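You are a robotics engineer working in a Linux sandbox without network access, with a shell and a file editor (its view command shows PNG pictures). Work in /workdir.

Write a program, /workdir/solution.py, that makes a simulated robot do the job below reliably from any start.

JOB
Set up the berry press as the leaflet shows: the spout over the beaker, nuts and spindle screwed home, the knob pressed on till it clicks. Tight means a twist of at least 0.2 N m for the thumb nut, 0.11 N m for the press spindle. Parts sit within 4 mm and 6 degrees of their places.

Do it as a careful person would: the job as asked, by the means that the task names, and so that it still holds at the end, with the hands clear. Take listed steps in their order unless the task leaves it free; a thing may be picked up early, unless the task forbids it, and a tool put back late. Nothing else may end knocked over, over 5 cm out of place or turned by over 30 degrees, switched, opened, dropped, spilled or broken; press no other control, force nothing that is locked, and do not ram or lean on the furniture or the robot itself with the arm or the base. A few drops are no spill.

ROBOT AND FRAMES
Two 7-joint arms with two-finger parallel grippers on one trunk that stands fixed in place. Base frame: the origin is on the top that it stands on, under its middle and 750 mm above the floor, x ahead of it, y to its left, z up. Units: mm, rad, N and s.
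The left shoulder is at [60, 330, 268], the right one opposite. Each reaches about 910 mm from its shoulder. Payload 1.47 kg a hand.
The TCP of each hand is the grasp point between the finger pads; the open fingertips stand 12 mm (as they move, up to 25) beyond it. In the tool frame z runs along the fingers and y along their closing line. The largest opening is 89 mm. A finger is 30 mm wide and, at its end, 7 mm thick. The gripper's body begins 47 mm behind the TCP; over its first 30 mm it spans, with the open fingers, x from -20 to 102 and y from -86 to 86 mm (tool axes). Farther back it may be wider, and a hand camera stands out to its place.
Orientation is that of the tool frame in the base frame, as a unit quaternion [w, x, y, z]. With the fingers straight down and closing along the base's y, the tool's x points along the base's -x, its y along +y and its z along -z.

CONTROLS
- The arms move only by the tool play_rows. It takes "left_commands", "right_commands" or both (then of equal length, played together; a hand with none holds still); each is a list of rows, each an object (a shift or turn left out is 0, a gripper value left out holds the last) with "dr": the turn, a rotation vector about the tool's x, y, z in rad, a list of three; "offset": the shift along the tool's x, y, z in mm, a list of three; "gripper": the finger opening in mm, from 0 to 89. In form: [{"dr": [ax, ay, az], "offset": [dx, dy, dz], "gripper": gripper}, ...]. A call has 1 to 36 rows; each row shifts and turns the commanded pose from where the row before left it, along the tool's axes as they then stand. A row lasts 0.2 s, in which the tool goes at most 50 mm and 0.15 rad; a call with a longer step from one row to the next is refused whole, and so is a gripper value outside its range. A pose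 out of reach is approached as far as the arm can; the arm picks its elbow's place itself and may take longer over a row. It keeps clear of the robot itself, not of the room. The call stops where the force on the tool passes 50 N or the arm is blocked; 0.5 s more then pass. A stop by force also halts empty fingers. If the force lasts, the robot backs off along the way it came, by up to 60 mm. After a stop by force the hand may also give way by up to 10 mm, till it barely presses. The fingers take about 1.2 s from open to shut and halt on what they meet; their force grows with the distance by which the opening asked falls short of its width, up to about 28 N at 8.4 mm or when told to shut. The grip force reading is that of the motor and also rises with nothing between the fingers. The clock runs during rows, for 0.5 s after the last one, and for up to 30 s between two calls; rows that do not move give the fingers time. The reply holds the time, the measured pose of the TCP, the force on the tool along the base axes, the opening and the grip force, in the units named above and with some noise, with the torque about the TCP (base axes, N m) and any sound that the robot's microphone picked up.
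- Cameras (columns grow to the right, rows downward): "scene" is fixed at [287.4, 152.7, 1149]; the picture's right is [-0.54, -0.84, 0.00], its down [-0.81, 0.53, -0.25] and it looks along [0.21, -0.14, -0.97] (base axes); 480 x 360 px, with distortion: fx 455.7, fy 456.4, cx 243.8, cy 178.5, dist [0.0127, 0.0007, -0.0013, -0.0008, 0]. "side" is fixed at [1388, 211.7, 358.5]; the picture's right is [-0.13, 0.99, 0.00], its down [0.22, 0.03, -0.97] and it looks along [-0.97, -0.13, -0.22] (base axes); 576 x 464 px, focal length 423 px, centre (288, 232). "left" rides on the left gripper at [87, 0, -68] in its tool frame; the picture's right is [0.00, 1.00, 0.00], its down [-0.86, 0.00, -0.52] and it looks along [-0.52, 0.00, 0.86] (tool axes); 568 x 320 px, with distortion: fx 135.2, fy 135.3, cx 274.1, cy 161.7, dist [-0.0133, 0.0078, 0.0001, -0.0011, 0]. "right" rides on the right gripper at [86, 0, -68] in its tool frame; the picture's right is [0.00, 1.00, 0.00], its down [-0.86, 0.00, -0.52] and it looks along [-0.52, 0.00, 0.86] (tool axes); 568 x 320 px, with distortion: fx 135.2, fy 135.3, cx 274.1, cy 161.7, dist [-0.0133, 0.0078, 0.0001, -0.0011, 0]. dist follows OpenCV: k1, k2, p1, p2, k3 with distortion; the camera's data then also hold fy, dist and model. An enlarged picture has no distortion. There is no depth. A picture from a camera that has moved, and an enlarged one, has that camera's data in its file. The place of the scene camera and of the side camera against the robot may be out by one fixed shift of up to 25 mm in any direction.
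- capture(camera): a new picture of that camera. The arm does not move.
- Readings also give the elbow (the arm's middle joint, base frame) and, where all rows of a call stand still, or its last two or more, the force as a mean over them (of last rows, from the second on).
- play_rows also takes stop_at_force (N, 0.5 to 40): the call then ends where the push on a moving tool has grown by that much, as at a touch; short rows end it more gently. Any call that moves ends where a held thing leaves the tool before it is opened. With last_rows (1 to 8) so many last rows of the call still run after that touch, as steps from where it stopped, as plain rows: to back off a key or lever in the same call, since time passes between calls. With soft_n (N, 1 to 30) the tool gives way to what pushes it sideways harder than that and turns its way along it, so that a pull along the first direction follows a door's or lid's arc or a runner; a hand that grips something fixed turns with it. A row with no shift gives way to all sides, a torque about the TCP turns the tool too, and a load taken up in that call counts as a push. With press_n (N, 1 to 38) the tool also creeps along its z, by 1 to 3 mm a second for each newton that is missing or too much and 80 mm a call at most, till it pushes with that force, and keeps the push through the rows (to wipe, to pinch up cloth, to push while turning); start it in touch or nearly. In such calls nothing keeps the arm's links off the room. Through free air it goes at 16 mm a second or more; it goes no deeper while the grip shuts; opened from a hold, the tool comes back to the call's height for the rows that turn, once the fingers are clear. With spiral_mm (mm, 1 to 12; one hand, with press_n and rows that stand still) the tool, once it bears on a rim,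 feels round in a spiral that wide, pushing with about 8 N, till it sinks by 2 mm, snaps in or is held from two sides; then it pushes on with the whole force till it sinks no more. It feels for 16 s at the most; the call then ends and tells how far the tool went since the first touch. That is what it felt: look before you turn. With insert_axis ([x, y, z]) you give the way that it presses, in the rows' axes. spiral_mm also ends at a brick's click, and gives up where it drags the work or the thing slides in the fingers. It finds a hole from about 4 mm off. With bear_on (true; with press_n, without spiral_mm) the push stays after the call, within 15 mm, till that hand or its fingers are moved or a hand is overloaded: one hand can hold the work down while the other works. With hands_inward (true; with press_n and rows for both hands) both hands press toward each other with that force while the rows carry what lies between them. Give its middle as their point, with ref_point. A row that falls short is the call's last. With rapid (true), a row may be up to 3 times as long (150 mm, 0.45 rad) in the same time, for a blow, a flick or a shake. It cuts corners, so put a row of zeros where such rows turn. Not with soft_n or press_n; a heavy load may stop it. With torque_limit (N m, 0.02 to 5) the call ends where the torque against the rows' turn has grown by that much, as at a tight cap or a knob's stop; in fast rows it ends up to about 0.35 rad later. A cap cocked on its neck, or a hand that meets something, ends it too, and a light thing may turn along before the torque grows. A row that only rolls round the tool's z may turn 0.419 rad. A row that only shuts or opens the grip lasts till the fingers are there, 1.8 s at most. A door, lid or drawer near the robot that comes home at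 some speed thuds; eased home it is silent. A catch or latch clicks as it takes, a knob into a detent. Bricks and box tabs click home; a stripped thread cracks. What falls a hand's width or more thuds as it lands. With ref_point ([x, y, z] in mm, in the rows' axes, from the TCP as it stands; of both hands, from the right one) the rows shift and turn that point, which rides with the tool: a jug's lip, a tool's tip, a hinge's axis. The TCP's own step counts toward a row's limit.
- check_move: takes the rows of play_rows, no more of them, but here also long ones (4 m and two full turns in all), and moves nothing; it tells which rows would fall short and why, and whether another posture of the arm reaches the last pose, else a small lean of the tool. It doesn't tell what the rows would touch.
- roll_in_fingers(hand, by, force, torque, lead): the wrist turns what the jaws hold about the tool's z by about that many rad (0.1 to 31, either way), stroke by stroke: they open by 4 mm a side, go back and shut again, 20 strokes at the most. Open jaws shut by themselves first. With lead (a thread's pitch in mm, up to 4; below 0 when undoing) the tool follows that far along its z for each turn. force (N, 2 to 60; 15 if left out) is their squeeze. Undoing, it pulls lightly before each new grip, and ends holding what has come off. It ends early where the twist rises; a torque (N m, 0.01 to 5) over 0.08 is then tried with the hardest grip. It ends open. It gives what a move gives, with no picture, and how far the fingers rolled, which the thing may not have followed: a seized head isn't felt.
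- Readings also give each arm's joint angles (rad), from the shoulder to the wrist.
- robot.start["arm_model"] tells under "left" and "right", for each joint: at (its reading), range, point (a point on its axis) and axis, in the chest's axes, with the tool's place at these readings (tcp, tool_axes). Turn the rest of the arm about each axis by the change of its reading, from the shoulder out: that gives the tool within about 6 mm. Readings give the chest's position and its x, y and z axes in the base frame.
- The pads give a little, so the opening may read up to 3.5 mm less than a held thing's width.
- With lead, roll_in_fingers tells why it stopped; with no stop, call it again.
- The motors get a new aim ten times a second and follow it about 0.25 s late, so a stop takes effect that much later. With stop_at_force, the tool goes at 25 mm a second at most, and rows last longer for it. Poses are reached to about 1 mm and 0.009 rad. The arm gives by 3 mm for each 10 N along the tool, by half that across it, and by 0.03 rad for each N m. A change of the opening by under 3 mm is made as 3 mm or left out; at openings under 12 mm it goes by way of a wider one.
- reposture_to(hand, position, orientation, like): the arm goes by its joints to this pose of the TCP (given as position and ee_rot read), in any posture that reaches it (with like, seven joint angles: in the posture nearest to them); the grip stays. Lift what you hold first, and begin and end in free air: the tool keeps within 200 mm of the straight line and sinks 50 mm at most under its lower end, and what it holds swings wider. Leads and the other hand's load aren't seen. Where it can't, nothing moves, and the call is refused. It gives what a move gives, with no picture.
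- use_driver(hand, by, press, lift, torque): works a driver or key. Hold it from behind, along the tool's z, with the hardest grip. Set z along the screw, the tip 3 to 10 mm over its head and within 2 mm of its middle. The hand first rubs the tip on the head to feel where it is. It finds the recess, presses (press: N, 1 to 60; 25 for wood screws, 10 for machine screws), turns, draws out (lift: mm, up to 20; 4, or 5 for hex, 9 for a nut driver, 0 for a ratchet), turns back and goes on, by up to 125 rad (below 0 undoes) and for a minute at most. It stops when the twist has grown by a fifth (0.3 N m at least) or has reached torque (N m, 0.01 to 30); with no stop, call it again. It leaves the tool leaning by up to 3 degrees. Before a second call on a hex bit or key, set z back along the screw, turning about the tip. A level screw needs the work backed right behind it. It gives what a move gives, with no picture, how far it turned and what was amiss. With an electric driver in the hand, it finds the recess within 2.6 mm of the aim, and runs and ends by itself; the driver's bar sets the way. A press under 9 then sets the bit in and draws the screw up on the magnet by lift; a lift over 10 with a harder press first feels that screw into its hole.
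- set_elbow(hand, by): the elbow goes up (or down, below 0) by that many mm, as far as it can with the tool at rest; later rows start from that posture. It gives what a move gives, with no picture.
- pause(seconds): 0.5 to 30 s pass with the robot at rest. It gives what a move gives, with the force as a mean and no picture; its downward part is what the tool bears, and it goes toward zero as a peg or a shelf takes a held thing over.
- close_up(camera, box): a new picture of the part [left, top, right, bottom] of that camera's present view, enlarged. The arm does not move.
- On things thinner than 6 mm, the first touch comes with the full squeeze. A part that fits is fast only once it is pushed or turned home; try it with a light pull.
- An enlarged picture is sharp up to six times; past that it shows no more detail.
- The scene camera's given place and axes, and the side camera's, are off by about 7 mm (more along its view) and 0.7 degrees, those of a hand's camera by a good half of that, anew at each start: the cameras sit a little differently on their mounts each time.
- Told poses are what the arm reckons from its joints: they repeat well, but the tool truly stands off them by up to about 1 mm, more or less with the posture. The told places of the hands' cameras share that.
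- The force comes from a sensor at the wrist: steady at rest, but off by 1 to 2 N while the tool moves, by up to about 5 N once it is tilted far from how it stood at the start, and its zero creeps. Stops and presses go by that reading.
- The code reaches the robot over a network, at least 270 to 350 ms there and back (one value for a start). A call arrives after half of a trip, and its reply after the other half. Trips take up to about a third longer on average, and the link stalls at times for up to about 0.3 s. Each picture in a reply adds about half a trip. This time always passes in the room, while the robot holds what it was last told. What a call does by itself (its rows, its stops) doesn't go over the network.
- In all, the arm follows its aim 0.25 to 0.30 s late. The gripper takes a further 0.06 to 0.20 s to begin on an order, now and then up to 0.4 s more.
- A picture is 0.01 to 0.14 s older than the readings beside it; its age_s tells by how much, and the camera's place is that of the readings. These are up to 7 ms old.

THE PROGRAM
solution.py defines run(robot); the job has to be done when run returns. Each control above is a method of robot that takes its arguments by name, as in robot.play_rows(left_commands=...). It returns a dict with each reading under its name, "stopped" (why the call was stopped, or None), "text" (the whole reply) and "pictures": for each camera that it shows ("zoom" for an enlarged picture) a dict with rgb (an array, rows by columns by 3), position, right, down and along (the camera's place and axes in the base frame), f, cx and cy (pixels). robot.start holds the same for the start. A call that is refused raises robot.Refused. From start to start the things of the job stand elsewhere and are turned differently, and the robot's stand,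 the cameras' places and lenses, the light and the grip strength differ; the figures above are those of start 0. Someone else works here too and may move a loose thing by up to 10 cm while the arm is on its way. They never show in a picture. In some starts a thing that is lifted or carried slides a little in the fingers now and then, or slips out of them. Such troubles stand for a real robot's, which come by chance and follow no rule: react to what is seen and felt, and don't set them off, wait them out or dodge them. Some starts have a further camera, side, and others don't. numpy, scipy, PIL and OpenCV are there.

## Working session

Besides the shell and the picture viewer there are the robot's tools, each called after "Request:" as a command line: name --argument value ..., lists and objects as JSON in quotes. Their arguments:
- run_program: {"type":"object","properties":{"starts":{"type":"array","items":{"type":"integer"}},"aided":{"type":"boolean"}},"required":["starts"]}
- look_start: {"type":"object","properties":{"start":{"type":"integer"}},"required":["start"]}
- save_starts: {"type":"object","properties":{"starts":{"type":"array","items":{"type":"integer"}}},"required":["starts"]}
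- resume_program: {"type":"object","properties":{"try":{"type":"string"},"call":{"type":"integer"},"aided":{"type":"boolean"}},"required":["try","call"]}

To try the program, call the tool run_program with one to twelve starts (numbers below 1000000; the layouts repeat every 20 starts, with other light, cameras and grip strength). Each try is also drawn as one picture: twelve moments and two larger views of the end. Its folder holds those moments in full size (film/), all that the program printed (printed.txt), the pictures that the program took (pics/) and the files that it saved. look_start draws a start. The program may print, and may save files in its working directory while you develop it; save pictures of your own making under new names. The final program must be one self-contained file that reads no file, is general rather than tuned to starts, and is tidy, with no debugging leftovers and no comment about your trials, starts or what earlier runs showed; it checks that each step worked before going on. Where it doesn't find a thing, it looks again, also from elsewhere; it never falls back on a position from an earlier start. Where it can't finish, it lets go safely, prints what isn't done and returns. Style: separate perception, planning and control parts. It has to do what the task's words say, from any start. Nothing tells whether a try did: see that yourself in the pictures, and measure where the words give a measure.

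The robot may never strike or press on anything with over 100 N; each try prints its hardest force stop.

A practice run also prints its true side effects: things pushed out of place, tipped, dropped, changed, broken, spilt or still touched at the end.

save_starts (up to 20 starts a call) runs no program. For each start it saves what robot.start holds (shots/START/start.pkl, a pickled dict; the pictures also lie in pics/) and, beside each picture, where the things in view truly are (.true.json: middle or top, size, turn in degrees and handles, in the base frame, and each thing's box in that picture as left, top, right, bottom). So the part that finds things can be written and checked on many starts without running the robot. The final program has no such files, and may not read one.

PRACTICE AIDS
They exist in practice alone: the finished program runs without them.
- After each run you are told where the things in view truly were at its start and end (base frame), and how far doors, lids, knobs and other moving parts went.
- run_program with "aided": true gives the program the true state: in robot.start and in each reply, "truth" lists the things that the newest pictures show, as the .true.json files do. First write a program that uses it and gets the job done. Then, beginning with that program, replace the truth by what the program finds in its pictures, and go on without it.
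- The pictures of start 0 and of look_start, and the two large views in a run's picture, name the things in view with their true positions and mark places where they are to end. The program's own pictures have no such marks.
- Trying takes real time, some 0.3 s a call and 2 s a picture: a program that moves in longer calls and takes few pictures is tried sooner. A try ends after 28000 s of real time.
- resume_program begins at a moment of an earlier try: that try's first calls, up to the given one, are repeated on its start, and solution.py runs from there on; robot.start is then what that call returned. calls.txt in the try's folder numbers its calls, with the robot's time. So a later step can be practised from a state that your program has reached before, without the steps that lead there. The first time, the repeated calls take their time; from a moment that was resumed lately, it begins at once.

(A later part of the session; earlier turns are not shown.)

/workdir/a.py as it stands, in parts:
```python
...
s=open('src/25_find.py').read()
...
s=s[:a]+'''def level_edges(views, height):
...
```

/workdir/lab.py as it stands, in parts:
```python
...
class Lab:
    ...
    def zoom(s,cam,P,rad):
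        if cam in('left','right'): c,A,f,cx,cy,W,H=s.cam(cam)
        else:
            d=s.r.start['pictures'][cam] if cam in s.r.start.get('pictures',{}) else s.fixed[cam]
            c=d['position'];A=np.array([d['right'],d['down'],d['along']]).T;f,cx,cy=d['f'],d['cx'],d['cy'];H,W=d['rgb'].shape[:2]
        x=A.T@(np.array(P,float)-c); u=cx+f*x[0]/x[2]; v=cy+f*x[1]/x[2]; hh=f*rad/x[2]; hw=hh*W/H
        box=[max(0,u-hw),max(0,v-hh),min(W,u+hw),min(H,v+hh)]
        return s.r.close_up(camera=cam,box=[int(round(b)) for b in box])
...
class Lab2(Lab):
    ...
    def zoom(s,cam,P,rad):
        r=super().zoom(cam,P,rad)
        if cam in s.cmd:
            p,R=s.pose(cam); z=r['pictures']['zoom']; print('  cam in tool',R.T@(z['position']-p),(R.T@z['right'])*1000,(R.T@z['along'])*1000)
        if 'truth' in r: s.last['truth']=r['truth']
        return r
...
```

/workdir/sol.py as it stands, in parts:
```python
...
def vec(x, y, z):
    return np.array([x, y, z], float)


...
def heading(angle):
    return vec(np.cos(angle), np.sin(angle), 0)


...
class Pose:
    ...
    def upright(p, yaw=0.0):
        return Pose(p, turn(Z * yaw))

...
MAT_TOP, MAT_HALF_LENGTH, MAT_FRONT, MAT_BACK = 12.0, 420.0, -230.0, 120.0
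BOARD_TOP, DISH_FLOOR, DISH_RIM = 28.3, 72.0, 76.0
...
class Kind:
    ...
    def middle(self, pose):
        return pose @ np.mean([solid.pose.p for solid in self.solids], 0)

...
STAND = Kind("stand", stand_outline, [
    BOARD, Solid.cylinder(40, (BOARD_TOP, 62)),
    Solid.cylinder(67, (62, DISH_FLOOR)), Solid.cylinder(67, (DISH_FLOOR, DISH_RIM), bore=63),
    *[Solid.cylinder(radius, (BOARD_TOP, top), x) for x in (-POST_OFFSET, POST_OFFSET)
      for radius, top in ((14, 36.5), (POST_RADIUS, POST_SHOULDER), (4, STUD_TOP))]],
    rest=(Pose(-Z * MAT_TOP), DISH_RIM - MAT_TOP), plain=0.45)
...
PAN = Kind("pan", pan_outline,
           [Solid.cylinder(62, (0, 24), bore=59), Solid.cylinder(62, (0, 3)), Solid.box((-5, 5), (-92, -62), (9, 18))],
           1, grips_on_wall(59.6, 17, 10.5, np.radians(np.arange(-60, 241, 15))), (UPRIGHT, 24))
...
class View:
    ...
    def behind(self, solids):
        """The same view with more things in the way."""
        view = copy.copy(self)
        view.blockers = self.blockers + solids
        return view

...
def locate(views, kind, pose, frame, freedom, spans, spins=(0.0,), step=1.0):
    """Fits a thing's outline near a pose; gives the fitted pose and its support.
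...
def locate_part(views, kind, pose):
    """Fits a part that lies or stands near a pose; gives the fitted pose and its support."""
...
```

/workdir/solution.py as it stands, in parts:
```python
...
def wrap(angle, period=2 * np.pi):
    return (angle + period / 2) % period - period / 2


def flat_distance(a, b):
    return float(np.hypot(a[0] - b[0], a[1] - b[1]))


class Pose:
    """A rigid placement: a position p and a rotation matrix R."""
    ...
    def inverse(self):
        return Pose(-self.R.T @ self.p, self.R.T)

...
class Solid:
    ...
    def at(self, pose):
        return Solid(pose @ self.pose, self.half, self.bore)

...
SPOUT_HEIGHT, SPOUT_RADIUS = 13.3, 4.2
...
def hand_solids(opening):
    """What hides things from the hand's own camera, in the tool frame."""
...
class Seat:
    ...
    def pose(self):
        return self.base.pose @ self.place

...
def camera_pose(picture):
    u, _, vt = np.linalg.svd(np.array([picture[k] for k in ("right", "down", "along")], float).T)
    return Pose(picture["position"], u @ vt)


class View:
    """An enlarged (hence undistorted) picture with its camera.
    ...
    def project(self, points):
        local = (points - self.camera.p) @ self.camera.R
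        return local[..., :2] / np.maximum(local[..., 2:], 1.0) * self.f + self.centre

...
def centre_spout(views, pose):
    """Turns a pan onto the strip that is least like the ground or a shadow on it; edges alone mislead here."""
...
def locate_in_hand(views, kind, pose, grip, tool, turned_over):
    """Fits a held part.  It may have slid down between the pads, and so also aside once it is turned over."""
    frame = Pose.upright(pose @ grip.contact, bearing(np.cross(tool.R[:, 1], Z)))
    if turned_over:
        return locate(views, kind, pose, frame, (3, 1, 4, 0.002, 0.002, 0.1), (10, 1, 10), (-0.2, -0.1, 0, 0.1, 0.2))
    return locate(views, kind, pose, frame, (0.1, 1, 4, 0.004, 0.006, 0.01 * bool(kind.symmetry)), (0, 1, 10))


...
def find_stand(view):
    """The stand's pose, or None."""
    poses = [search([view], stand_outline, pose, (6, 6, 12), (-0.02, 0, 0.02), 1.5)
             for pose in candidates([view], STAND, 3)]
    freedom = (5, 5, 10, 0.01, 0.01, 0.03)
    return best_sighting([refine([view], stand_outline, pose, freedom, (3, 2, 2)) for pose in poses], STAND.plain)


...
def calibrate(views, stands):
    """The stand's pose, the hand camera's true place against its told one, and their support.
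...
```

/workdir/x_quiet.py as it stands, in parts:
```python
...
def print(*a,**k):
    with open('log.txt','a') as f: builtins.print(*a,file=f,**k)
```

```bash
cd /workdir; cat > ty.py <<'E'
import sys, json, glob, cv2, numpy as np
from solution import *
TR={200:(-135,46),203:(-125,46),204:(-144,45),213:(34,45),214:(-45,48),215:(45,46),211:(45,48),212:(-52,44),216:(45,46),217:(45,45),219:(-16,41),208:(45,45)}
def pics(d):
    out=[]
    for f in sorted(glob.glob(d+'/pics/*zoom.png'),key=lambda f:int(f.split('/')[-1].split('_')[0])):
        p=json.load(open(f[:-4]+'.json')); p['file']=f; out.append(p)
    return out
def load(p):
    if 'rgb' not in p: p['rgb']=cv2.imread(p['file'])[...,::-1].copy()
    return p
CAM=Pose([87,0,-68],np.array([[0,1,0],[-0.857,0,-0.515],[-0.515,0,0.857]]).T)
def hv(p,mount,opening):
    return View(load(p),mount,[s.at(camera_pose(p)@CAM.inverse()) for s in hand_solids(opening)])
if __name__=='__main__':
  import pickle
  out={}
  for n in TR:
    d=glob.glob(f'runs/03[78]_start{n}')[0]; P=pics(d)
    views=[hv(p,Pose(),89) for p in P[1:4]]
    stands=[find_stand(v) for v in views]
    stand,mount,score=calibrate(views,stands)
    out[n]=(stand.p,stand.R,mount.p,mount.R)
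    print(n,np.round(stand.p,1),round(np.degrees(stand.yaw),2),round(score,2),flush=True)
    for k,p in enumerate(P[8:32],8):
        t=camera_pose(p)@CAM.inverse()
        print('    ',k,p['file'][-12:-9],np.round(t.p),end=';')
    print()
  pickle.dump(out,open('tmp/cal.pkl','wb'))
E
timeout 500 python3 ty.py | cut -c1-900
```

```text
200 [394.5  70.8   0. ] 44.79 0.74
     8 022 [646. 229. 331.];     9 023 [646. 229. 331.];     10 029 [ 363. -247.   92.];     11 034 [ 364. -247.   50.];     12 042 [460.   4.  89.];     13 051 [462.   5. 122.];     14 059 [ 297. -105.   87.];     15 064 [ 297. -104.   46.];     16 072 [352. 113. 132.];     17 080 [352. 113. 167.];     18 088 [ 440. -151.  122.];     19 092 [ 441. -151.   82.];     20 100 [395.  29. 173.];     21 108 [396.  29. 206.];     22 115 [683. 176.  92.];     23 119 [684. 178.  50.];     24 127 [394.  71. 196.];     25 135 [394.  72. 216.];     26 141 [547. 286.  78.];     27 146 [547. 286.  37.];     28 153 [415.  50. 236.];     29 154 [415.  50. 236.];     30 162 [394.  70. 247.];     31 169 [698. 294.  81.];
203 [394.4  71.    0. ] 44.79 0.76
     8 023 [645. 228. 330.];     9 024 [645. 228. 330.];     10 030 [ 353. -185.   92.];     11 035 [ 352. -185.   52.];     12 044 [460.   4.  88.];     13 053 [460.   5. 124.];     14 060 [ 330. -128.   87.];     15 065 [ 331. -129.   46.];     16 073 [351. 113. 132.];     17 082 [353. 113. 166.];     18 089 [ 207. -215.  122.];     19 094 [ 207. -215.   82.];     20 101 [395. 113. 173.];     21 109 [395. 114. 205.];     22 116 [657.  61.  92.];     23 121 [656.  60.  51.];     24 128 [395.  72. 196.];     25 136 [395.  72. 217.];     26 142 [771. 195.  82.];     27 147 [771. 194.  41.];     28 154 [401.  35. 239.];     29 155 [401.  35. 239.];     30 163 [378.  55.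 252.];     31 170 [532. -22.  81.];
204 [396.4  70.2   0. ] 45.34 0.71
     8 023 [648. 232. 331.];     9 024 [647. 231. 331.];     10 030 [ 356. -217.   92.];     11 035 [ 354. -216.   51.];     12 044 [463.   3.  89.];     13 053 [463.   4. 123.];     14 060 [ 163. -186.   88.];     15 065 [ 162. -185.   46.];     16 073 [354. 112. 132.];     17 082 [354. 112. 166.];     18 089 [212. -41. 122.];     19 094 [212. -40.  81.];     20 101 [397.  27. 173.];     21 109 [398.  27. 205.];     22 116 [552. 179.  92.];     23 121 [552. 180.  50.];     24 128 [397.  68. 196.];     25 136 [396.  69. 216.];     26 142 [583. 292.  78.];     27 147 [584. 293.  37.];     28 154 [417.  48. 236.];     29 155 [417.  48. 236.];     30 163 [397.  71. 248.];     31 170 [707. 284.  80.];
213 [396.8  71.9   0. ] 44.76 0.74
     8 023 [649. 231. 331.];     9 024 [649. 231. 331.];     10 030 [490. -94.  92.];     11 035 [490. -95.  51.];     12 044 [463.   6.  89.];     13 053 [463.   5. 123.];     14 060 [241. -36.  88.];     15 065 [240. -36.  47.];     16 073 [355. 115. 132.];     17 082 [355. 115. 167.];     18 089 [ 289. -273.  122.];     19 094 [ 289. -273.   82.];     20 101 [396. 113. 174.];     21 109 [397. 114. 206.];     22 116 [717. 182.  95.];     23 121 [717. 183.  54.];     24 128 [392.  73. 198.];     25 173 [384.  72. 198.];     26 181 [392.  72. 220.];     27 187 [618. 332.  78.];     28 192 [616. 332.  38.];     29 198 [418.  50. 235.];     30 199 [418.  50. 235.];     31 207 [397.  71. 247.];
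214 [396.2  70.9   0. ] 44.64 0.71
     8 023 [648. 228. 331.];     9 024 [648. 228. 331.];     10 030 [467. -98.  92.];     11 035 [465. -98.  51.];     12 043 [463.   5.  89.];     13 052 [463.   4. 122.];     14 060 [203. -73.  88.];     15 065 [202. -73.  46.];     16 073 [354. 113. 132.];     17 081 [354. 114. 168.];     18 089 [ 307. -173.  123.];     19 093 [ 307. -173.   81.];     20 101 [395.  30. 174.];     21 109 [395.  29. 205.];     22 116 [774. 186.  96.];     23 120 [776. 186.  56.];     24 127 [389.  77. 200.];     25 135 [390.  78. 221.];     26 142 [578. 228.  79.];     27 147 [579. 228.  37.];     28 154 [417.  50. 235.];     29 155 [417.  50. 236.];     30 163 [396.  71. 248.];     31 169 [696. 321.  81.];
215 [396.7  70.3   0. ] 45.02 0.77
     8 023 [648. 229. 330.];     9 024 [648. 229. 330.];     10 030 [ 326. -311.   93.];     11 035 [ 325. -312.   51.];     12 043 [464.   4.  89.];     13 052 [464.   4. 123.];     14 060 [182. -19.  87.];     15 065 [182. -18.  46.];     16 073 [355. 113. 132.];     17 081 [354. 113. 166.];     18 089 [ 172. -196.  122.];     19 093 [ 172. -196.   81.];     20 101 [395. 113. 173.];     21 109 [396. 113. 205.];     22 116 [725. 254.  94.];     23 120 [725. 254.  54.];     24 127 [393.  69. 198.];     25 135 [391.  69. 222.];     26 142 [591. 272.  78.];     27 147 [591. 272.  37.];     28 154 [418.  49. 235.];     29 155 [418.  48. 235.];     30 163 [396.  70. 253.];     31 169 [670. 312.  80.];
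211 [396.4  70.6   0. ] 45.06 0.69
     8 022 [647. 230. 331.];     9 023 [647. 230. 330.];     10 029 [ 466. -105.   91.];     11 034 [ 466. -105.   50.];     12 042 [463.   4.  88.];     13 051 [463.   5. 122.];     14 059 [181. -19.  87.];     15 064 [181. -17.  46.];     16 072 [355. 114. 132.];     17 119 [355. 112. 131.];     18 127 [353. 114. 170.];     19 134 [ 276. -297.  122.];     20 138 [ 275. -297.   81.];     21 145 [396.  29. 173.];     22 153 [394.  28. 208.];     23 160 [769. 223.  96.];     24 164 [770. 221.  55.];     25 171 [389.  77. 199.];     26 179 [390.  77. 227.];     27 186 [489. 307.  84.];     28 190 [490. 308.  43.];     29 197 [463.  94. 240.];     30 198 [463.  94. 241.];     31 207 [440. 113. 258.];
212 [395.7  71.    0. ] 44.67 0.78
     8 023 [648. 229. 331.];     9 024 [648. 229. 331.];     10 030 [565. -55.  93.];     11 035 [564. -55.  52.];     12 043 [462.   4.  89.];     13 052 [462.   5. 124.];     14 060 [230. -73.  88.];     15 065 [229. -73.  47.];     16 073 [353. 113. 132.];     17 081 [353. 113. 167.];     18 089 [ 239. -256.  123.];     19 093 [ 240. -257.   82.];     20 101 [395.  28. 173.];     21 109 [395.  28. 205.];     22 116 [752. 128.  95.];     23 121 [754. 129.  55.];     24 128 [394.  70. 198.];     25 136 [392.  70. 221.];     26 143 [590. 273.  78.];     27 147 [591. 272.  38.];     28 154 [417.  50. 236.];     29 155 [417.  50. 236.];     30 163 [396.  71. 248.];     31 170 [631. 335.  80.];
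216 [395.5  70.7   0. ] 45.01 0.78
     8 023 [645. 229. 331.];     9 024 [645. 229. 330.];     10 030 [ 301. -182.   92.];     11 035 [ 301. -182.   51.];     12 044 [461.   4.  88.];     13 053 [463.   3. 124.];     14 060 [179. -18.  87.];     15 065 [181. -17.  46.];     16 073 [353. 113. 133.];     17 081 [353. 113. 167.];     18 089 [ 203. -182.  122.];     19 093 [ 202. -181.   82.];     20 101 [394. 113. 173.];     21 109 [397. 113. 206.];     22 116 [753. 200.  95.];     23 120 [753. 200.  55.];     24 127 [391.  70. 199.];     25 135 [391.  70. 221.];     26 142 [595. 299.  79.];     27 147 [594. 299.  37.];     28 154 [416.  49. 236.];     29 155 [416.  49. 236.];     30 163 [395.  70. 247.];     31 170 [571.  14.  81.];
217 [395.7  70.4   0. ] 45.12 0.77
     8 023 [646. 229. 331.];     9 024 [646. 229. 331.];     10 030 [559. -10.  92.];     11 036 [534.   7. 331.];     12 037 [534.   7. 331.];     13 038 [534.   7. 331.];     14 040 [521. -19. 330.];     15 043 [626.  76. 331.];     16 045 [ 458. -146.  331.];     17 051 [545. -38.  92.];     18 057 [545. -38.  52.];     19 065 [463.   3.  89.];     20 073 [463.   3. 124.];     21 081 [180. -19.  87.];     22 086 [181. -17.  47.];     23 093 [354. 113. 132.];     24 102 [354. 113. 167.];     25 109 [ 275. -263.  122.];     26 114 [ 275. -263.   82.];     27 121 [395. 112. 173.];     28 129 [397. 112. 206.];     29 136 [761. 235.  95.];     30 141 [762. 235.  55.];     31 148 [392.  70. 199.];
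219 [395.4  70.9   0. ] 44.84 0.7
     8 022 [646. 229. 331.];     9 023 [646. 229. 331.];     10 029 [ 460. -102.   92.];     11 034 [ 460. -102.   51.];     12 042 [461.   4.  88.];     13 051 [462.   4. 123.];     14 059 [ 178. -132.   88.];     15 064 [ 177. -132.   46.];     16 072 [352. 112. 132.];     17 080 [352. 113. 169.];     18 088 [ 268. -303.  122.];     19 093 [ 269. -302.   81.];     20 100 [395.  30. 173.];     21 108 [395.  30. 205.];     22 115 [618.  -6.  91.];     23 120 [619.  -6.  50.];     24 127 [396.  71. 196.];     25 135 [397.  72. 217.];     26 142 [626. 253.  79.];     27 147 [627. 253.  37.];     28 154 [416.  49. 236.];     29 155 [416.  49. 236.];     30 163 [395.  70. 248.];     31 169 [553. -44.  81.];
208 [430.7 106.7   0. ] 44.89 0.75
     8 023 [683. 267. 330.];     9 024 [682. 267. 330.];     10 030 [ 173. -122.   92.];     11 035 [ 174. -123.   51.];     12 043 [497.  41.  89.];     13 053 [498.  40. 123.];     14 060 [216.  18.  87.];     15 065 [217.  19.  46.];     16 073 [389. 150. 132.];     17 082 [390. 150. 167.];     18 089 [ 300. -249.  123.];     19 094 [ 301. -250.   81.];     20 101 [430.  63. 173.];     21 109 [431.  64. 205.];     22 117 [756. 150.  96.];     23 121 [758. 150.  55.];     24 128 [424. 113. 199.];     25 136 [426. 114. 221.];     26 143 [566. 334.  81.];     27 147 [566. 333.  41.];     28 154 [455.  89. 238.];     29 155 [455.  89. 238.];     30 163 [434. 110. 251.];     31 170 [697. 352.  81.];
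```

```bash
cd /workdir; cat > ty2.py <<'E'
from ty import *
import pickle
cal=pickle.load(open('tmp/cal.pkl','rb'))
IDX={n:(14,15,16,17) for n in TR}; IDX[211]=(14,15,17,18); IDX[217]=(21,22,23,24)
XY={200:(245,-53),203:(271,-87),204:(119,-124),213:(280,-99),214:(149,-127),215:(233,-71),211:(233,-71),212:(171,-120),216:(233,-71),217:(233,-71),219:(158,-203),208:(269,-35)}
tiles=[]
for n,(y0,y1) in TR.items():
    d=glob.glob(f'runs/03[78]_start{n}')[0]; P=pics(d)
    sp,sR,mp,mR=cal[n]; stand,mount=Pose(sp,sR),Pose(mp,mR)
    a,b,c,e=[P[i] for i in IDX[n]]
    r=np.radians(y0); start=Pose.upright(vec(*XY[n],MAT_TOP)-15*heading(r-np.pi/2),r)
    pa,sa=locate_part([hv(a,mount,30)],PAN,start)
    pb,sb=locate_part([hv(b,mount,3)],PAN,pa)
    seat=stand@Pose(Z*DISH_FLOOR)
    v=hv(e,mount,30).behind([s.at(stand) for s in STAND.solids])
    pe,se=locate_part([v],PAN,seat)
    pe2,_=locate([v],PAN,seat,Pose(PAN.middle(seat)),(4,4,.5,.003,.003,.1),(5,5,0),np.arange(-6,6.1,1.5)/PAN.radius)
    print(n,'start true',y0,'look %.1f grip %.1f'%(np.degrees(pa.yaw),np.degrees(pb.yaw)),'| end true',y1,'inspect %.1f (edges only %.1f) score %.2f'%(np.degrees(pe.yaw),np.degrees(pe2.yaw),se),flush=True)
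    tiles.append(cv2.resize(e['rgb'],(426,240)))
o=np.vstack([np.hstack(tiles[i:i+3]) for i in range(0,12,3)])
cv2.imwrite('tmp/insp.png',o[...,::-1])
E
timeout 500 python3 ty2.py
```

```text
200 start true -135 look -135.1 grip -135.4 | end true 46 inspect 45.9 (edges only 46.4) score 0.75
203 start true -125 look -125.7 grip -125.7 | end true 46 inspect 46.0 (edges only 46.0) score 0.79
204 start true -144 look -144.1 grip -144.1 | end true 45 inspect 44.8 (edges only 43.3) score 0.79
213 start true 34 look 33.4 grip 33.8 | end true 45 inspect 44.5 (edges only 43.0) score 0.83
214 start true -45 look -44.9 grip -44.3 | end true 48 inspect 47.7 (edges only 48.4) score 0.79
215 start true 45 look 44.8 grip 45.2 | end true 46 inspect 45.1 (edges only 43.9) score 0.85
211 start true 45 look 45.1 grip 45.4 | end true 48 inspect 49.0 (edges only 47.0) score 0.78
212 start true -52 look -52.2 grip -53.4 | end true 44 inspect 44.0 (edges only 45.0) score 0.81
216 start true 45 look 45.0 grip 45.6 | end true 46 inspect 46.6 (edges only 44.4) score 0.85
217 start true 45 look 45.1 grip 45.4 | end true 45 inspect 45.7 (edges only 43.9) score 0.84
219 start true -16 look -15.9 grip 0.2 | end true 41 inspect 41.3 (edges only 46.1) score 0.76
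208 start true 45 look 44.8 grip 45.1 | end true 45 inspect 44.7 (edges only 43.0) score 0.81
```

```bash
cd /workdir; cat > ty3.py <<'E'
from ty import *
import pickle
cal=pickle.load(open('tmp/cal.pkl','rb'))
IDX={n:(14,15,16,17) for n in TR}; IDX[211]=(14,15,17,18); IDX[217]=(21,22,23,24)
tiles=[]
for n,(y0,y1) in TR.items():
    d=glob.glob(f'runs/03[78]_start{n}')[0]; P=pics(d)
    sp,sR,mp,mR=cal[n]; stand,mount=Pose(sp,sR),Pose(mp,mR)
    for i in ([16,17] if n==211 else [IDX[n][2]]):
        c=P[i]; tool=camera_pose(c)@CAM.inverse()
        grip=min(PAN.grips,key=lambda g:abs(wrap((tool@g.pose.inverse()).yaw-stand.yaw))+10*(tool@g.pose.inverse()).tilt+flat_distance((tool@g.pose.inverse()).p,stand.p)/50)
        guess=tool@grip.pose.inverse()
        v=hv(c,mount,3).behind([s.at(stand) for s in STAND.solids])
        p,s=locate_in_hand([v],PAN,guess,grip,tool,False)
        q=centre_spout([v],p)
        print(n,'guess %.1f in hand %.1f spout %.1f | end true %d  score %.2f'%(np.degrees(guess.yaw),np.degrees(p.yaw),np.degrees(q.yaw),y1,s),np.round(p.p-guess.p,1),'tilt %.1f'%np.degrees(p.tilt),flush=True)
    im=c['rgb'].copy()
    for r in (70,91):
        x,y=v.project(q@vec(0,-r,SPOUT_HEIGHT)); cv2.circle(im,(int(x),int(y)),2,(0,255,0),-1)
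    tiles.append(cv2.resize(im,(426,240)))
o=np.vstack([np.hstack(tiles[i:i+3]) for i in range(0,12,3)])
cv2.imwrite('tmp/lineup.png',o[...,::-1])
E
timeout 500 python3 ty3.py; sed -n 1087,1147p solution.py; sed -n 1990,2040p solution.py
```

```text
200 guess 44.7 in hand 45.0 spout 44.5 | end true 46  score 0.76 [ 1.  -0.6 -2.3] tilt 1.0
203 guess 44.7 in hand 44.8 spout 45.5 | end true 46  score 0.71 [ 0.6 -0.5 -0.7] tilt 1.0
204 guess 45.5 in hand 45.8 spout 45.3 | end true 45  score 0.75 [ 0.6 -0.2 -1.3] tilt 1.1
213 guess 44.9 in hand 44.6 spout 47.9 | end true 45  score 0.71 [ 0.4 -0.8 -1.7] tilt 1.1
214 guess 44.5 in hand 44.3 spout 47.1 | end true 48  score 0.66 [ 0.7 -1.1 -3.3] tilt 1.1
215 guess 44.7 in hand 44.6 spout 45.9 | end true 46  score 0.77 [ 0.6 -0.7 -1.4] tilt 1.1
211 guess 45.2 in hand 44.5 spout 46.3 | end true 48  score 0.69 [ 0.3 -1.3 -1.2] tilt 1.1
211 guess 44.8 in hand 44.2 spout 48.2 | end true 48  score 0.68 [ 0.4 -1.4 -5.8] tilt 1.1
212 guess 44.7 in hand 44.7 spout 43.7 | end true 44  score 0.77 [ 0.7 -0.8 -1.6] tilt 1.1
216 guess 45.1 in hand 45.0 spout 46.0 | end true 46  score 0.77 [ 0.5 -0.5 -1.4] tilt 1.1
217 guess 45.5 in hand 45.4 spout 46.2 | end true 45  score 0.72 [ 0.  -0.  -1.1] tilt 1.2
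219 guess 44.8 in hand 44.6 spout 41.4 | end true 41  score 0.56 [-0.1 -0.4 -3.6] tilt 1.4
208 guess 44.9 in hand 43.8 spout 47.8 | end true 45  score 0.80 [-0.1 -1.4 -1.7] tilt 1.1
def sightings_of(views, part, workplace):
    """The poses in which the views may show a part, each with its support: where it was, and else wherever."""
    kind, stand, others = part.kind, workplace.stand.pose, workplace.solids(part)
    views = [view.behind(others + [LEAFLET.at(stand)]) for view in views]

    def on_mat(spots):
        room = np.min([solid.distance(spots + 2 * Z) for solid in others], 0)
        return (room > kind.solids[0].half[:2].min() - 4) & (MAT.at(stand).distance(spots) < 35)

    def on_table(spots):
        room = np.min([s.distance(workplace.on_floor(spots) + 8 * Z) for s in others + workplace.robot_solids], 0)
        return (room > 0) & (TABLE.at(stand).distance(spots * [1, 1, 0] - Z) < 0)

    def on_own_floor(spots):
        return on_table(spots) & (workplace.on_floor(spots)[:, 2] == spots[:, 2])

    sightings = [favoured(locate_part(views, kind, part.pose))] if part.pose else []
    if part.handled or best_sighting(sightings, kind.plain + 0.2) is None:
        if kind is SPINDLE:
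            poses = spindle_candidates(views, on_table, workplace.on_floor)
        elif part.handled and kind.tilts:
            poses = [pose for floor in FLOORS for pose in candidates(views, kind, 2, on_own_floor, floor)]
            poses += fallen_candidates(views, kind, on_table, workplace.on_floor)
        elif part.handled:
            poses = [pose for floor in FLOORS for pose in candidates(views, kind, 2, on_table, floor)]
        else:
            poses = candidates(views, kind, 4, on_mat)
        fitted = [locate_part(views, kind, pose) for pose in poses]
        sightings += [sighting for sighting in fitted if workplace.is_vacant(part, sighting[0])]
    return sorted(sightings, key=lambda sighting: -sighting[1])


def find_part(views, part, workplace):
    return best_sighting(sightings_of(views, part, workplace), part.kind.plain)


def propped_up(views, kind, pose):
    """The sightings of a part near a level pose, but leaning on something."""
    level = Pose(kind.middle(pose))
    for lean in (0.12, 0.27):
        for angle in all_round(8):
            frame = Pose(level.p + Z * 0.7 * lean * kind.radius, turn(lean * heading(angle)))
            yield locate(views, kind, frame @ level.inverse() @ pose, frame,
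                         (4, 4, 4, 0.08, 0.08, 0.05 * bool(kind.symmetry)), (14, 14, 8), step=2.0)


def confirm_part(views, part, pose, workplace):
    """How a part lies that was sighted near a pose, from views of several sides; None if it isn't there.

    A part on its head shows most of the edges of one on its feet, but not the other way round.
    """
    kind, views = part.kind, [view.behind(workplace.solids(part)) for view in views]
    sightings = [locate_part(views, kind, pose)]
    if part.handled and kind.tilts:
        spot = workplace.on_floor(kind.middle(pose))
        sightings += [locate_part(views, kind, way) for way in ways_to_lie(views, kind, spot)]
    level = max(sightings, key=lambda sighting: sighting[1] + 0.1 * (sighting[0].tilt > 3))
    rivals = propped_up(views, kind, level[0]) if part.handled and level[1] < kind.plain + 0.1 else []
    seen = best_sighting([level, *[(rival, 0.85 * score) for rival, score in rivals]], 0.85 * kind.plain)
    return seen if seen and workplace.is_vacant(part, seen) else None


    def press_home(self, knob, first_sound):
        """Presses on the knob with the shut fingertips, harder and harder, till it clicks."""
        hand = self.hand
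        touch = Pose(knob.pose.p + Z * (KNOB_HEIGHT + finger_reach(0)), looking_down(hand.aim.yaw))
        hand.move(touch.shifted(Z * 25))
        hand.set_opening(0)
        unloaded = hand.force
        hand.feel(touch.shifted(-Z * 6), TOUCH, 2)
        for _ in range(40):
            push = hand.force - unloaded
            if hand.heard_click(first_sound) or push[2] > HARDEST_PRESS or hand.pose.p[2] < touch.p[2] - 8:
                break
            straightening = 0.25 * push * [1, 1, 0]
            if hand.play([hand.aim.shifted(straightening - Z * (1.5 if push[2] < 38 else 0.8))] * 2):
                break
        hand.move(touch.shifted(Z * 25), 8)
        if not hand.heard_click(first_sound):
            raise Failure("knob: it doesn't click")
        print("knob: clicked home")

    def recover(self, part, transfer):
        """Puts a part that is still held back where it came from, and takes the empty hand up."""
        hand = self.hand
        if self.held is not None:
            hand.set_opening(0)
            if hand.opening > 1:
                self.put_back(part, transfer)
        if transfer is not None:
            self.let_go(transfer.grip)
        self.get_clear()

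    def put_back(self, part, transfer):
        hand, pick = self.hand, transfer.pick
        self.get_clear()
        part.pose = pick.pose @ transfer.grip.pose.inverse()
        with suppress(Mishap):
            self.approach(pick, Z * LOOK_GAP)
            hand.feel(pick.pose.shifted(-Z * 5), TOUCH, 2)

    def get_clear(self):
        """Goes straight up, and on to travel height, as far as the arm can."""
        hand = self.hand
        with suppress(Mishap):
            hand.rise(min(hand.aim.p[2] + STRAIGHT_RISE, TRAVEL_HEIGHT + 20), 20)
        hover, _ = self.planner.hover(hand.aim)
        with suppress(Mishap):
            hand.move(hover or hand.aim.at_height(max(hand.aim.p[2], TRAVEL_HEIGHT)))


def park_other_arm(robot):
```

View /workdir/tmp/lineup.png

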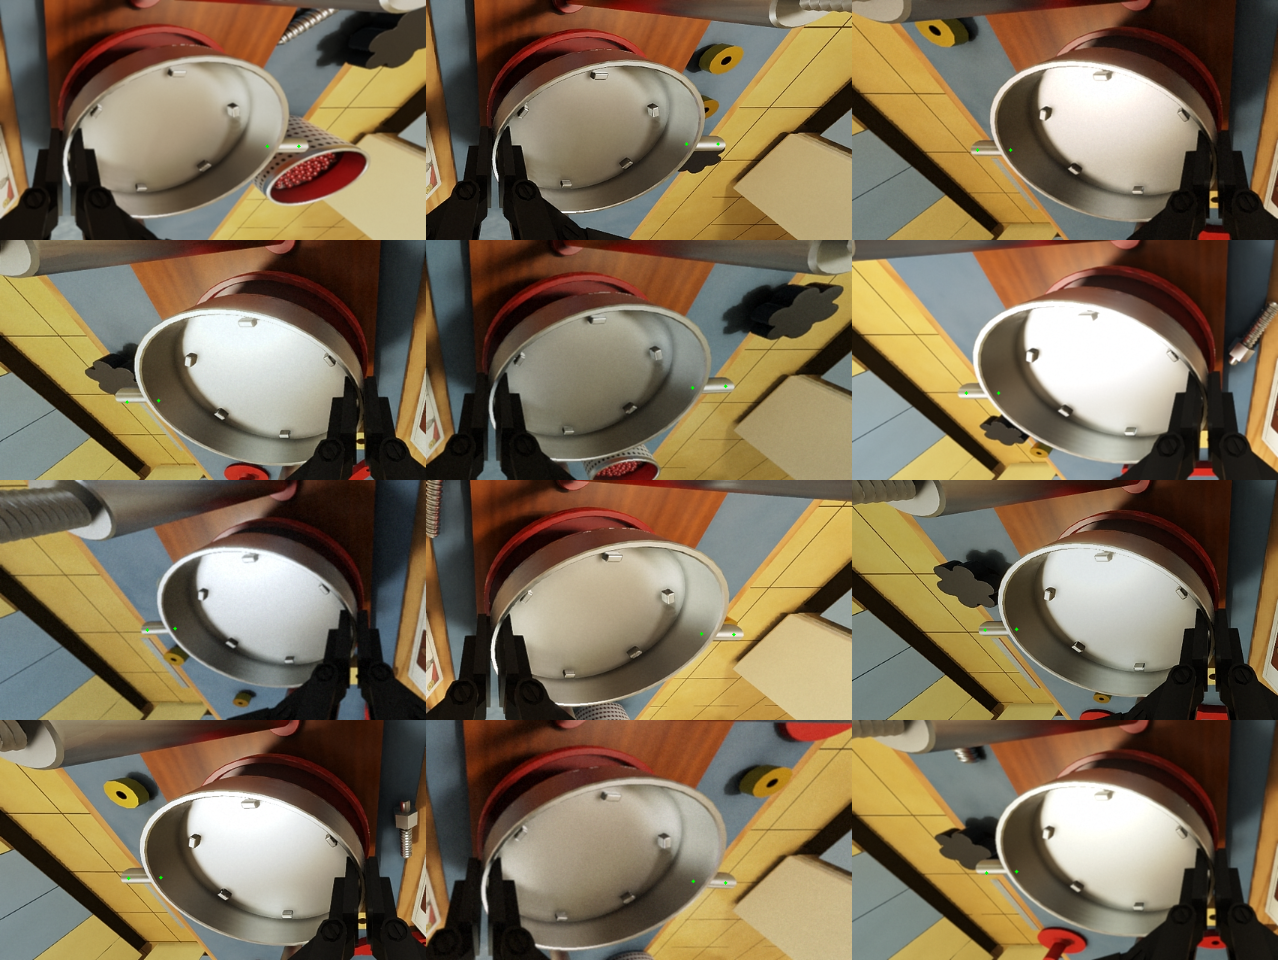

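View /workdir/tmp/insp.png

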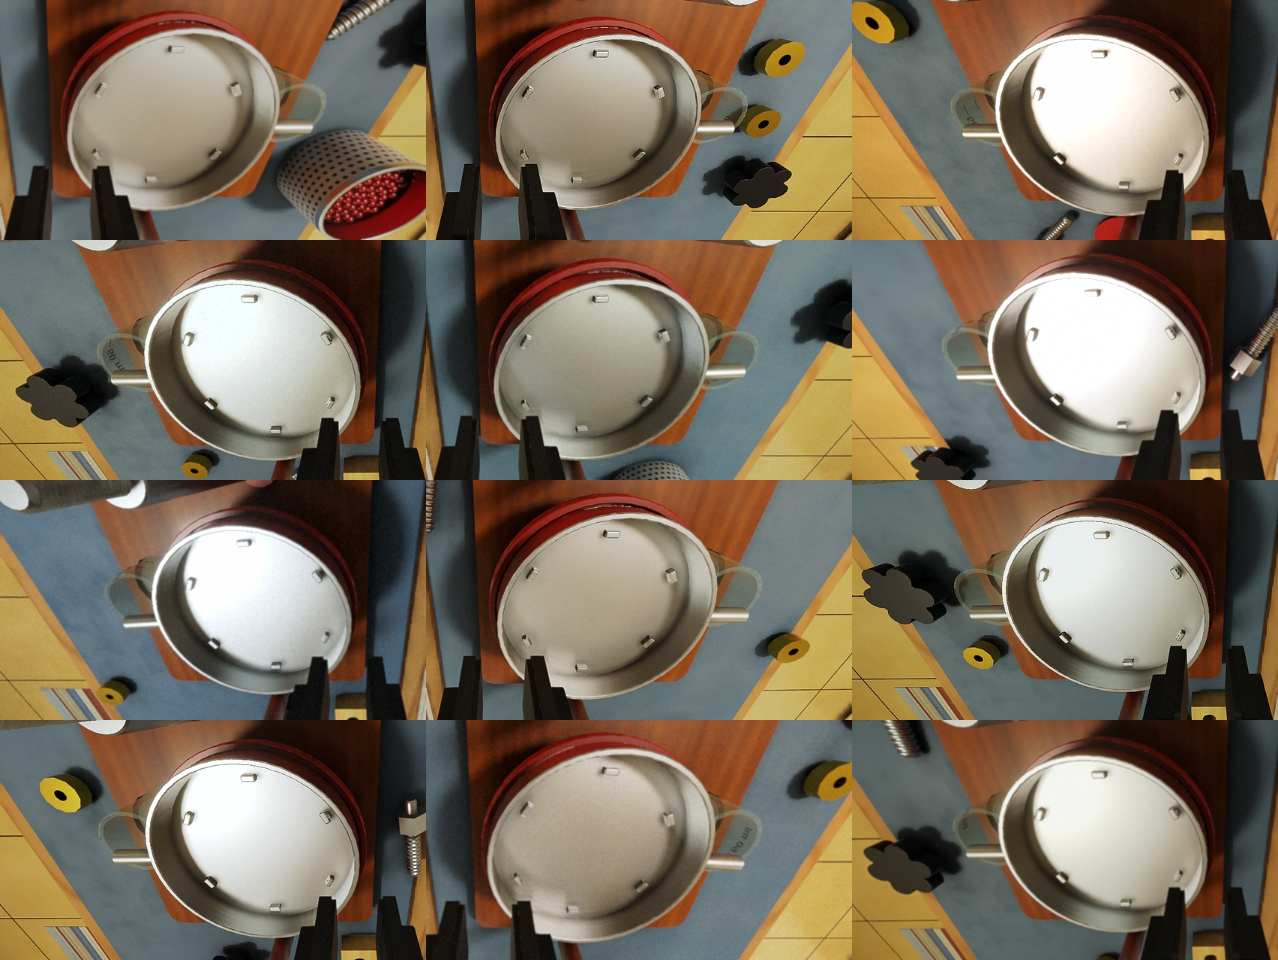

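```bash
cd /workdir; sed -n 59,108p solution.py; sed -n 1465,1571p solution.py; cat build.py; cat x_dbg.py | head -80
```

```text
class Pose:
    """A rigid placement: a position p and a rotation matrix R."""

    def __init__(self, p=(0, 0, 0), R=None):
        self.p = np.array(p, float)
        self.R = np.eye(3) if R is None else np.array(R, float)

    @staticmethod
    def upright(p, yaw=0.0):
        return Pose(p, turn(Z * yaw))

    def __matmul__(self, other):
        if isinstance(other, Pose):
            return Pose(self.R @ other.p + self.p, self.R @ other.R)
        return np.asarray(other, float) @ self.R.T + self.p

    def inverse(self):
        return Pose(-self.R.T @ self.p, self.R.T)

    def shifted(self, by):
        return Pose(self.p + by, self.R)

    def at_height(self, z):
        return Pose(vec(self.p[0], self.p[1], z), self.R)

    def nudged(self, twist):
        """Shifted along and turned about its own axes."""
        return self @ Pose(twist[:3], turn(twist[3:]))

    def toward(self, other, share):
        spin = turn(turn_of(self.R.T @ other.R) * share)
        return Pose(self.p + share * (other.p - self.p), self.R @ spin)

    def gap(self, other):
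        """The distance and the angle to another pose."""
        return np.linalg.norm(other.p - self.p), np.linalg.norm(turn_of(self.R.T @ other.R))

    def turned(self, angle):
        """Turned about its own z."""
        return Pose(self.p, self.R @ turn(Z * angle))

    @property
    def yaw(self):
        return bearing(self.R[:, 0])

    @property
    def tilt(self):
        return float(np.arccos(np.clip(self.R[2, 2], -1, 1)))


class Hand:
    """aim is the pose that the arm was last told to take, pose the one that it reports."""

    def __init__(self, robot, side):
        self.robot, self.side, self.arm = robot, side, Arm(robot.start, side)
        self.sounds = []
        self.read(robot.start)
        self.aim = self.pose
        self.lens = robot.start["pictures"][side]
        self.camera_places = [self.pose.inverse() @ camera_pose(self.lens)]

    def read(self, reply):
        self.time = float(reply["time_s"])
        w, x, y, z = reply[f"{self.side}_ee_rot"]
        self.pose = Pose(reply[f"{self.side}_position"], Rotation.from_quat([x, y, z, w]).as_matrix())
        self.force = np.array(reply.get(f"{self.side}_mean force", reply[f"{self.side}_ft_force"]), float)
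        self.torque = np.array(reply[f"{self.side}_ft_torque"], float)
        self.opening = float(reply[f"{self.side}_gripper_width"])
        self.joints = np.array(reply[f"{self.side}_joint angles"], float)
        if reply.get("heard"):
            self.sounds.append(str(reply["heard"]))
        return reply["stopped"] or next((key for key in reply if "out of reach" in key), None)

    def send(self, rows, **options):
        try:
            return self.read(self.robot.play_rows(**{f"{self.side}_commands": rows}, **options))
        except self.robot.Refused as refusal:
            raise Mishap(f"a move was refused: {refusal}") from refusal

    def play(self, poses, opening=None, **options):
        """Leads the tool through poses, one a row; gives why it stopped early, or None."""
        for first in range(0, len(poses), ROWS_PER_CALL):
            path = [self.aim, *poses[first:first + ROWS_PER_CALL]]
            steps = [before.inverse() @ after for before, after in zip(path, path[1:])]
            rows = [{"offset": step.p.tolist(), "dr": turn_of(step.R).tolist()} for step in steps]
            if opening is not None:
                rows[0]["gripper"] = float(opening)
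            stopped = self.send(rows, **options)
            self.aim = self.pose if stopped else path[-1]
            if stopped:
                return stopped
        return None

    def line_to(self, target, step):
        distance, angle = self.aim.gap(target)
        count = max(int(np.ceil(max(distance / step, angle / ROW_TURN))), 1)
        return [self.aim.toward(target, (k + 1) / count) for k in range(count)]

    def move(self, target, step=ROW_SHIFT, opening=None):
        """Goes straight to a pose through free air, and eases in."""
        path = self.line_to(target, step)
        last_but_one = ([self.aim] + path)[-2]
        stopped = self.play(path[:-1] + [last_but_one.toward(target, 0.8), target, target], opening)
        if stopped:
            raise Mishap(f"a move was cut short: {stopped}")

    def feel(self, target, force, step):
        """Goes toward a pose till the push has grown by force; tells whether it touched."""
        aim = self.aim
        stopped = self.play(self.line_to(target, step), stop_at_force=force)
        if stopped and "force" not in stopped:
            raise Mishap(f"a move was cut short: {stopped}")
        if stopped:
            way = target.p - aim.p
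            self.aim = aim.toward(target, np.clip((self.pose.p - aim.p) @ way / (way @ way + 1e-9), 0, 1))
        return bool(stopped)

    def feel_round(self, radius):
        """From a touch on a rim, feels round in a spiral for the way down."""
        self.send([{}] * 3, press_n=5, spiral_mm=radius, insert_axis=(self.aim.R.T @ -Z).tolist())
        self.aim = self.pose

    def travel(self, target, joints, halvings=2):
        """Goes by the joints to a pose at travel height, and into the given posture.

        A way that the robot refuses is halved, till it is short enough to be gone in a straight line.
        """
        x, y, z, w = Rotation.from_matrix(target.R).as_quat().tolist()
        try:
            stopped = self.read(self.robot.reposture_to(hand=self.side, position=target.p.tolist(),
                                                        orientation=[w, x, y, z], like=joints.tolist()))
        except self.robot.Refused:
            between = (self.joints + joints) / 2
            halfway = self.arm.forward(between)[0]
            if halvings and np.abs(joints - self.joints).max() > 1 and halfway.R[2, 2] < -0.4:
                self.travel(halfway.at_height(max(halfway.p[2], target.p[2])), between, halvings - 1)
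                self.travel(target, joints, halvings - 1)
            else:
                self.move(target)
            return
        self.aim = self.pose if stopped else target
        if stopped:
            raise Mishap(f"a move was cut short: {stopped}")

    def roll(self, angle, pace, centre, pitch=0.0, **options):
        """Rolls the tool about its z through a centre, along a thread's pitch; gives why it stopped, or None."""
        centre = self.aim.inverse() @ centre
        angles = np.linspace(0, angle, int(np.ceil(abs(angle) / pace)) + 1)[1:]
        return self.play([self.aim @ Pose(centre - turn(Z * a) @ centre + Z * pitch * a / (2 * np.pi), turn(Z * a))
                          for a in angles], **options)

    def set_opening(self, opening):
        self.play([self.aim], opening)

    def holds(self, width):
        return abs(self.opening - width) < min(GRIP_TOLERANCE, width / 2)

import glob,sys
def build(extra=(),out='solution.py'):
    src='\n\n'.join(open(f).read().strip('\n')+'\n' for f in sorted(glob.glob('/workdir/src/*.py'))+list(extra))
    open('/workdir/'+out,'w').write(src)
if __name__=='__main__':
    build(out='sol.py')
    if len(sys.argv)>1: build([a for a in sys.argv[1:] if a!='final'])
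# ---- development logging (not part of the final program) ----
import time as _time
np.set_printoptions(precision=1, suppress=True, linewidth=200)
_N={'beaker':'juice beaker','pan':'juice pan','basket':'currant basket','plate':'pressing plate','beam':'cross beam','thumb nut':'thumb nut','spindle':'press spindle','knob':'star knob'}
_S={'truth':[], 't':0,'t0':_time.time()}
def _true(kind,near):
    c=[t for t in _S['truth'] if t['name']==_N.get(kind.name)]
    if not c: return None
    return min(c,key=lambda t:np.linalg.norm(np.array(t['centre'])-near.p))
def _cmp(kind,pose):
    t=_true(kind,pose)
    if t is None: return '-'
    mid=pose@vec(0,-15 if kind is PAN else 0,{'beaker':20,'pan':12,'basket':30,'plate':17.85,'beam':7,'thumb nut':8,'spindle':38.5,'knob':13}[kind.name])
    y=''
    if kind.symmetry and pose.tilt<.3: y=' y%.1f'%np.degrees(wrap(pose.yaw-np.radians(t['yaw']),2*np.pi/kind.symmetry))
    return f"err{mid-np.array(t['centre'])}{y} tilt{np.degrees(pose.tilt):.1f}/{t['tilt']}"
_read=Hand.read
def _r(self,reply):
    if reply.get('truth'): _S['truth']=reply['truth']
    _S['t']=reply['time_s']; _S['stopped']=reply['stopped']
    if reply.get('heard'): print('   HEARD',reply['heard'],'t',_S['t'])
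    return _read(self,reply)
Hand.read=_r
_ph=Hand.photograph
def _p(self,points):
    cu=self.robot.close_up
    class R:
        def close_up(s,**k):
            r=cu(**k)
            if r.get('truth'): _S['truth']=r['truth']
            return r
    rb=self.robot; self.robot=R()
    try: return _ph(self,points)
    finally: self.robot=rb
Hand.photograph=_p
_lp=locate_part
def locate_part(views,kind,pose):
    p,s=_lp(views,kind,pose)
    if _S.get('close'): print(f'  look {kind.name} s{s:.2f} d{p.p-pose.p} {_cmp(kind,p)}')
    return p,s
_cl=Scout.close_look
def _c(self,part,**k):
    _S['close']=1
    try: return _cl(self,part,**k)
    finally: _S['close']=0
Scout.close_look=_c
_lh=locate_in_hand
def locate_in_hand(views,kind,pose,grip,tool,to):
    p,s=_lh(views,kind,pose,grip,tool,to)
    print(f'  hand s{s:.2f} d{(p.p-pose.p)} {np.degrees(turn_of(p.R@pose.R.T))} {_cmp(kind,p)}')
    return p,s
_ls=locate_seat
def locate_seat(views,seat):
    m=_ls(views,seat); print(f'  seat d{m@seat.pose.p-seat.pose.p} {np.degrees(m.yaw):.2f}'); return m
_lo=Fitter.lower
def _l(self,tool,seat):
    s=_lo(self,tool,seat); print(f'  lower {s} d{self.hand.pose.p-tool.p} F{self.hand.force} w{self.hand.opening}'); return s
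Fitter.lower=_l
_fr=Hand.feel_round
def _f(self,radius):
    p=self.pose.p; t=_S['t']; _fr(self,radius); print(f'  SPIRAL d{self.pose.p-p} {_S["t"]-t:.0f}s',_S['stopped'])
Hand.feel_round=_f
_nt=Planner.next_transfer
def _n(self,part,seat):
    r=_nt(self,part,seat)
    if r: print(f'> {part.kind.name} t{_S["t"]:.0f} {"" if r.seat is seat else "VIA" if r.seat is seat.via else "STOP"} at{part.pose.p} w{r.grip.width:.0f}/{r.grip.opening:.0f} lean{np.degrees(np.arccos(-r.pick.pose.R[2,2])):.0f} cost {r.grip.cost:.1f}+{r.pick.cost:.1f}+{r.place.cost:.1f}')
    return r
Planner.next_transfer=_n
_ro=Hand.roll
def _rl(self,angle,pace,centre,pitch=0.0,**o):
    j=self.joints[6]; s=_ro(self,angle,pace,centre,pitch,**o)
    if angle>0.1 and (s or abs(self.force[:2]).max()>5) or angle==0.01: print(f'   roll {j-self.joints[6]:.2f} z{self.pose.p[2]} F{self.force} T{self.torque[2]} w{self.opening}',(s or '')[-60:-40])
    return s
Hand.roll=_rl
_sv=Scout.survey
def _s(self):
    _sv(self); print('survey missing:',[p.kind.name for p in self.workplace.loose_parts if p.pose is None],'stand',self.workplace.stand.pose.p,'block',(self.workplace.stand.pose.inverse()@self.workplace.block.pose).p,'mount',self.mount.p,'t',_S['t'])
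Scout.survey=_s
_pr=Fitter.press_home
def _pp(self,knob,fs):
```

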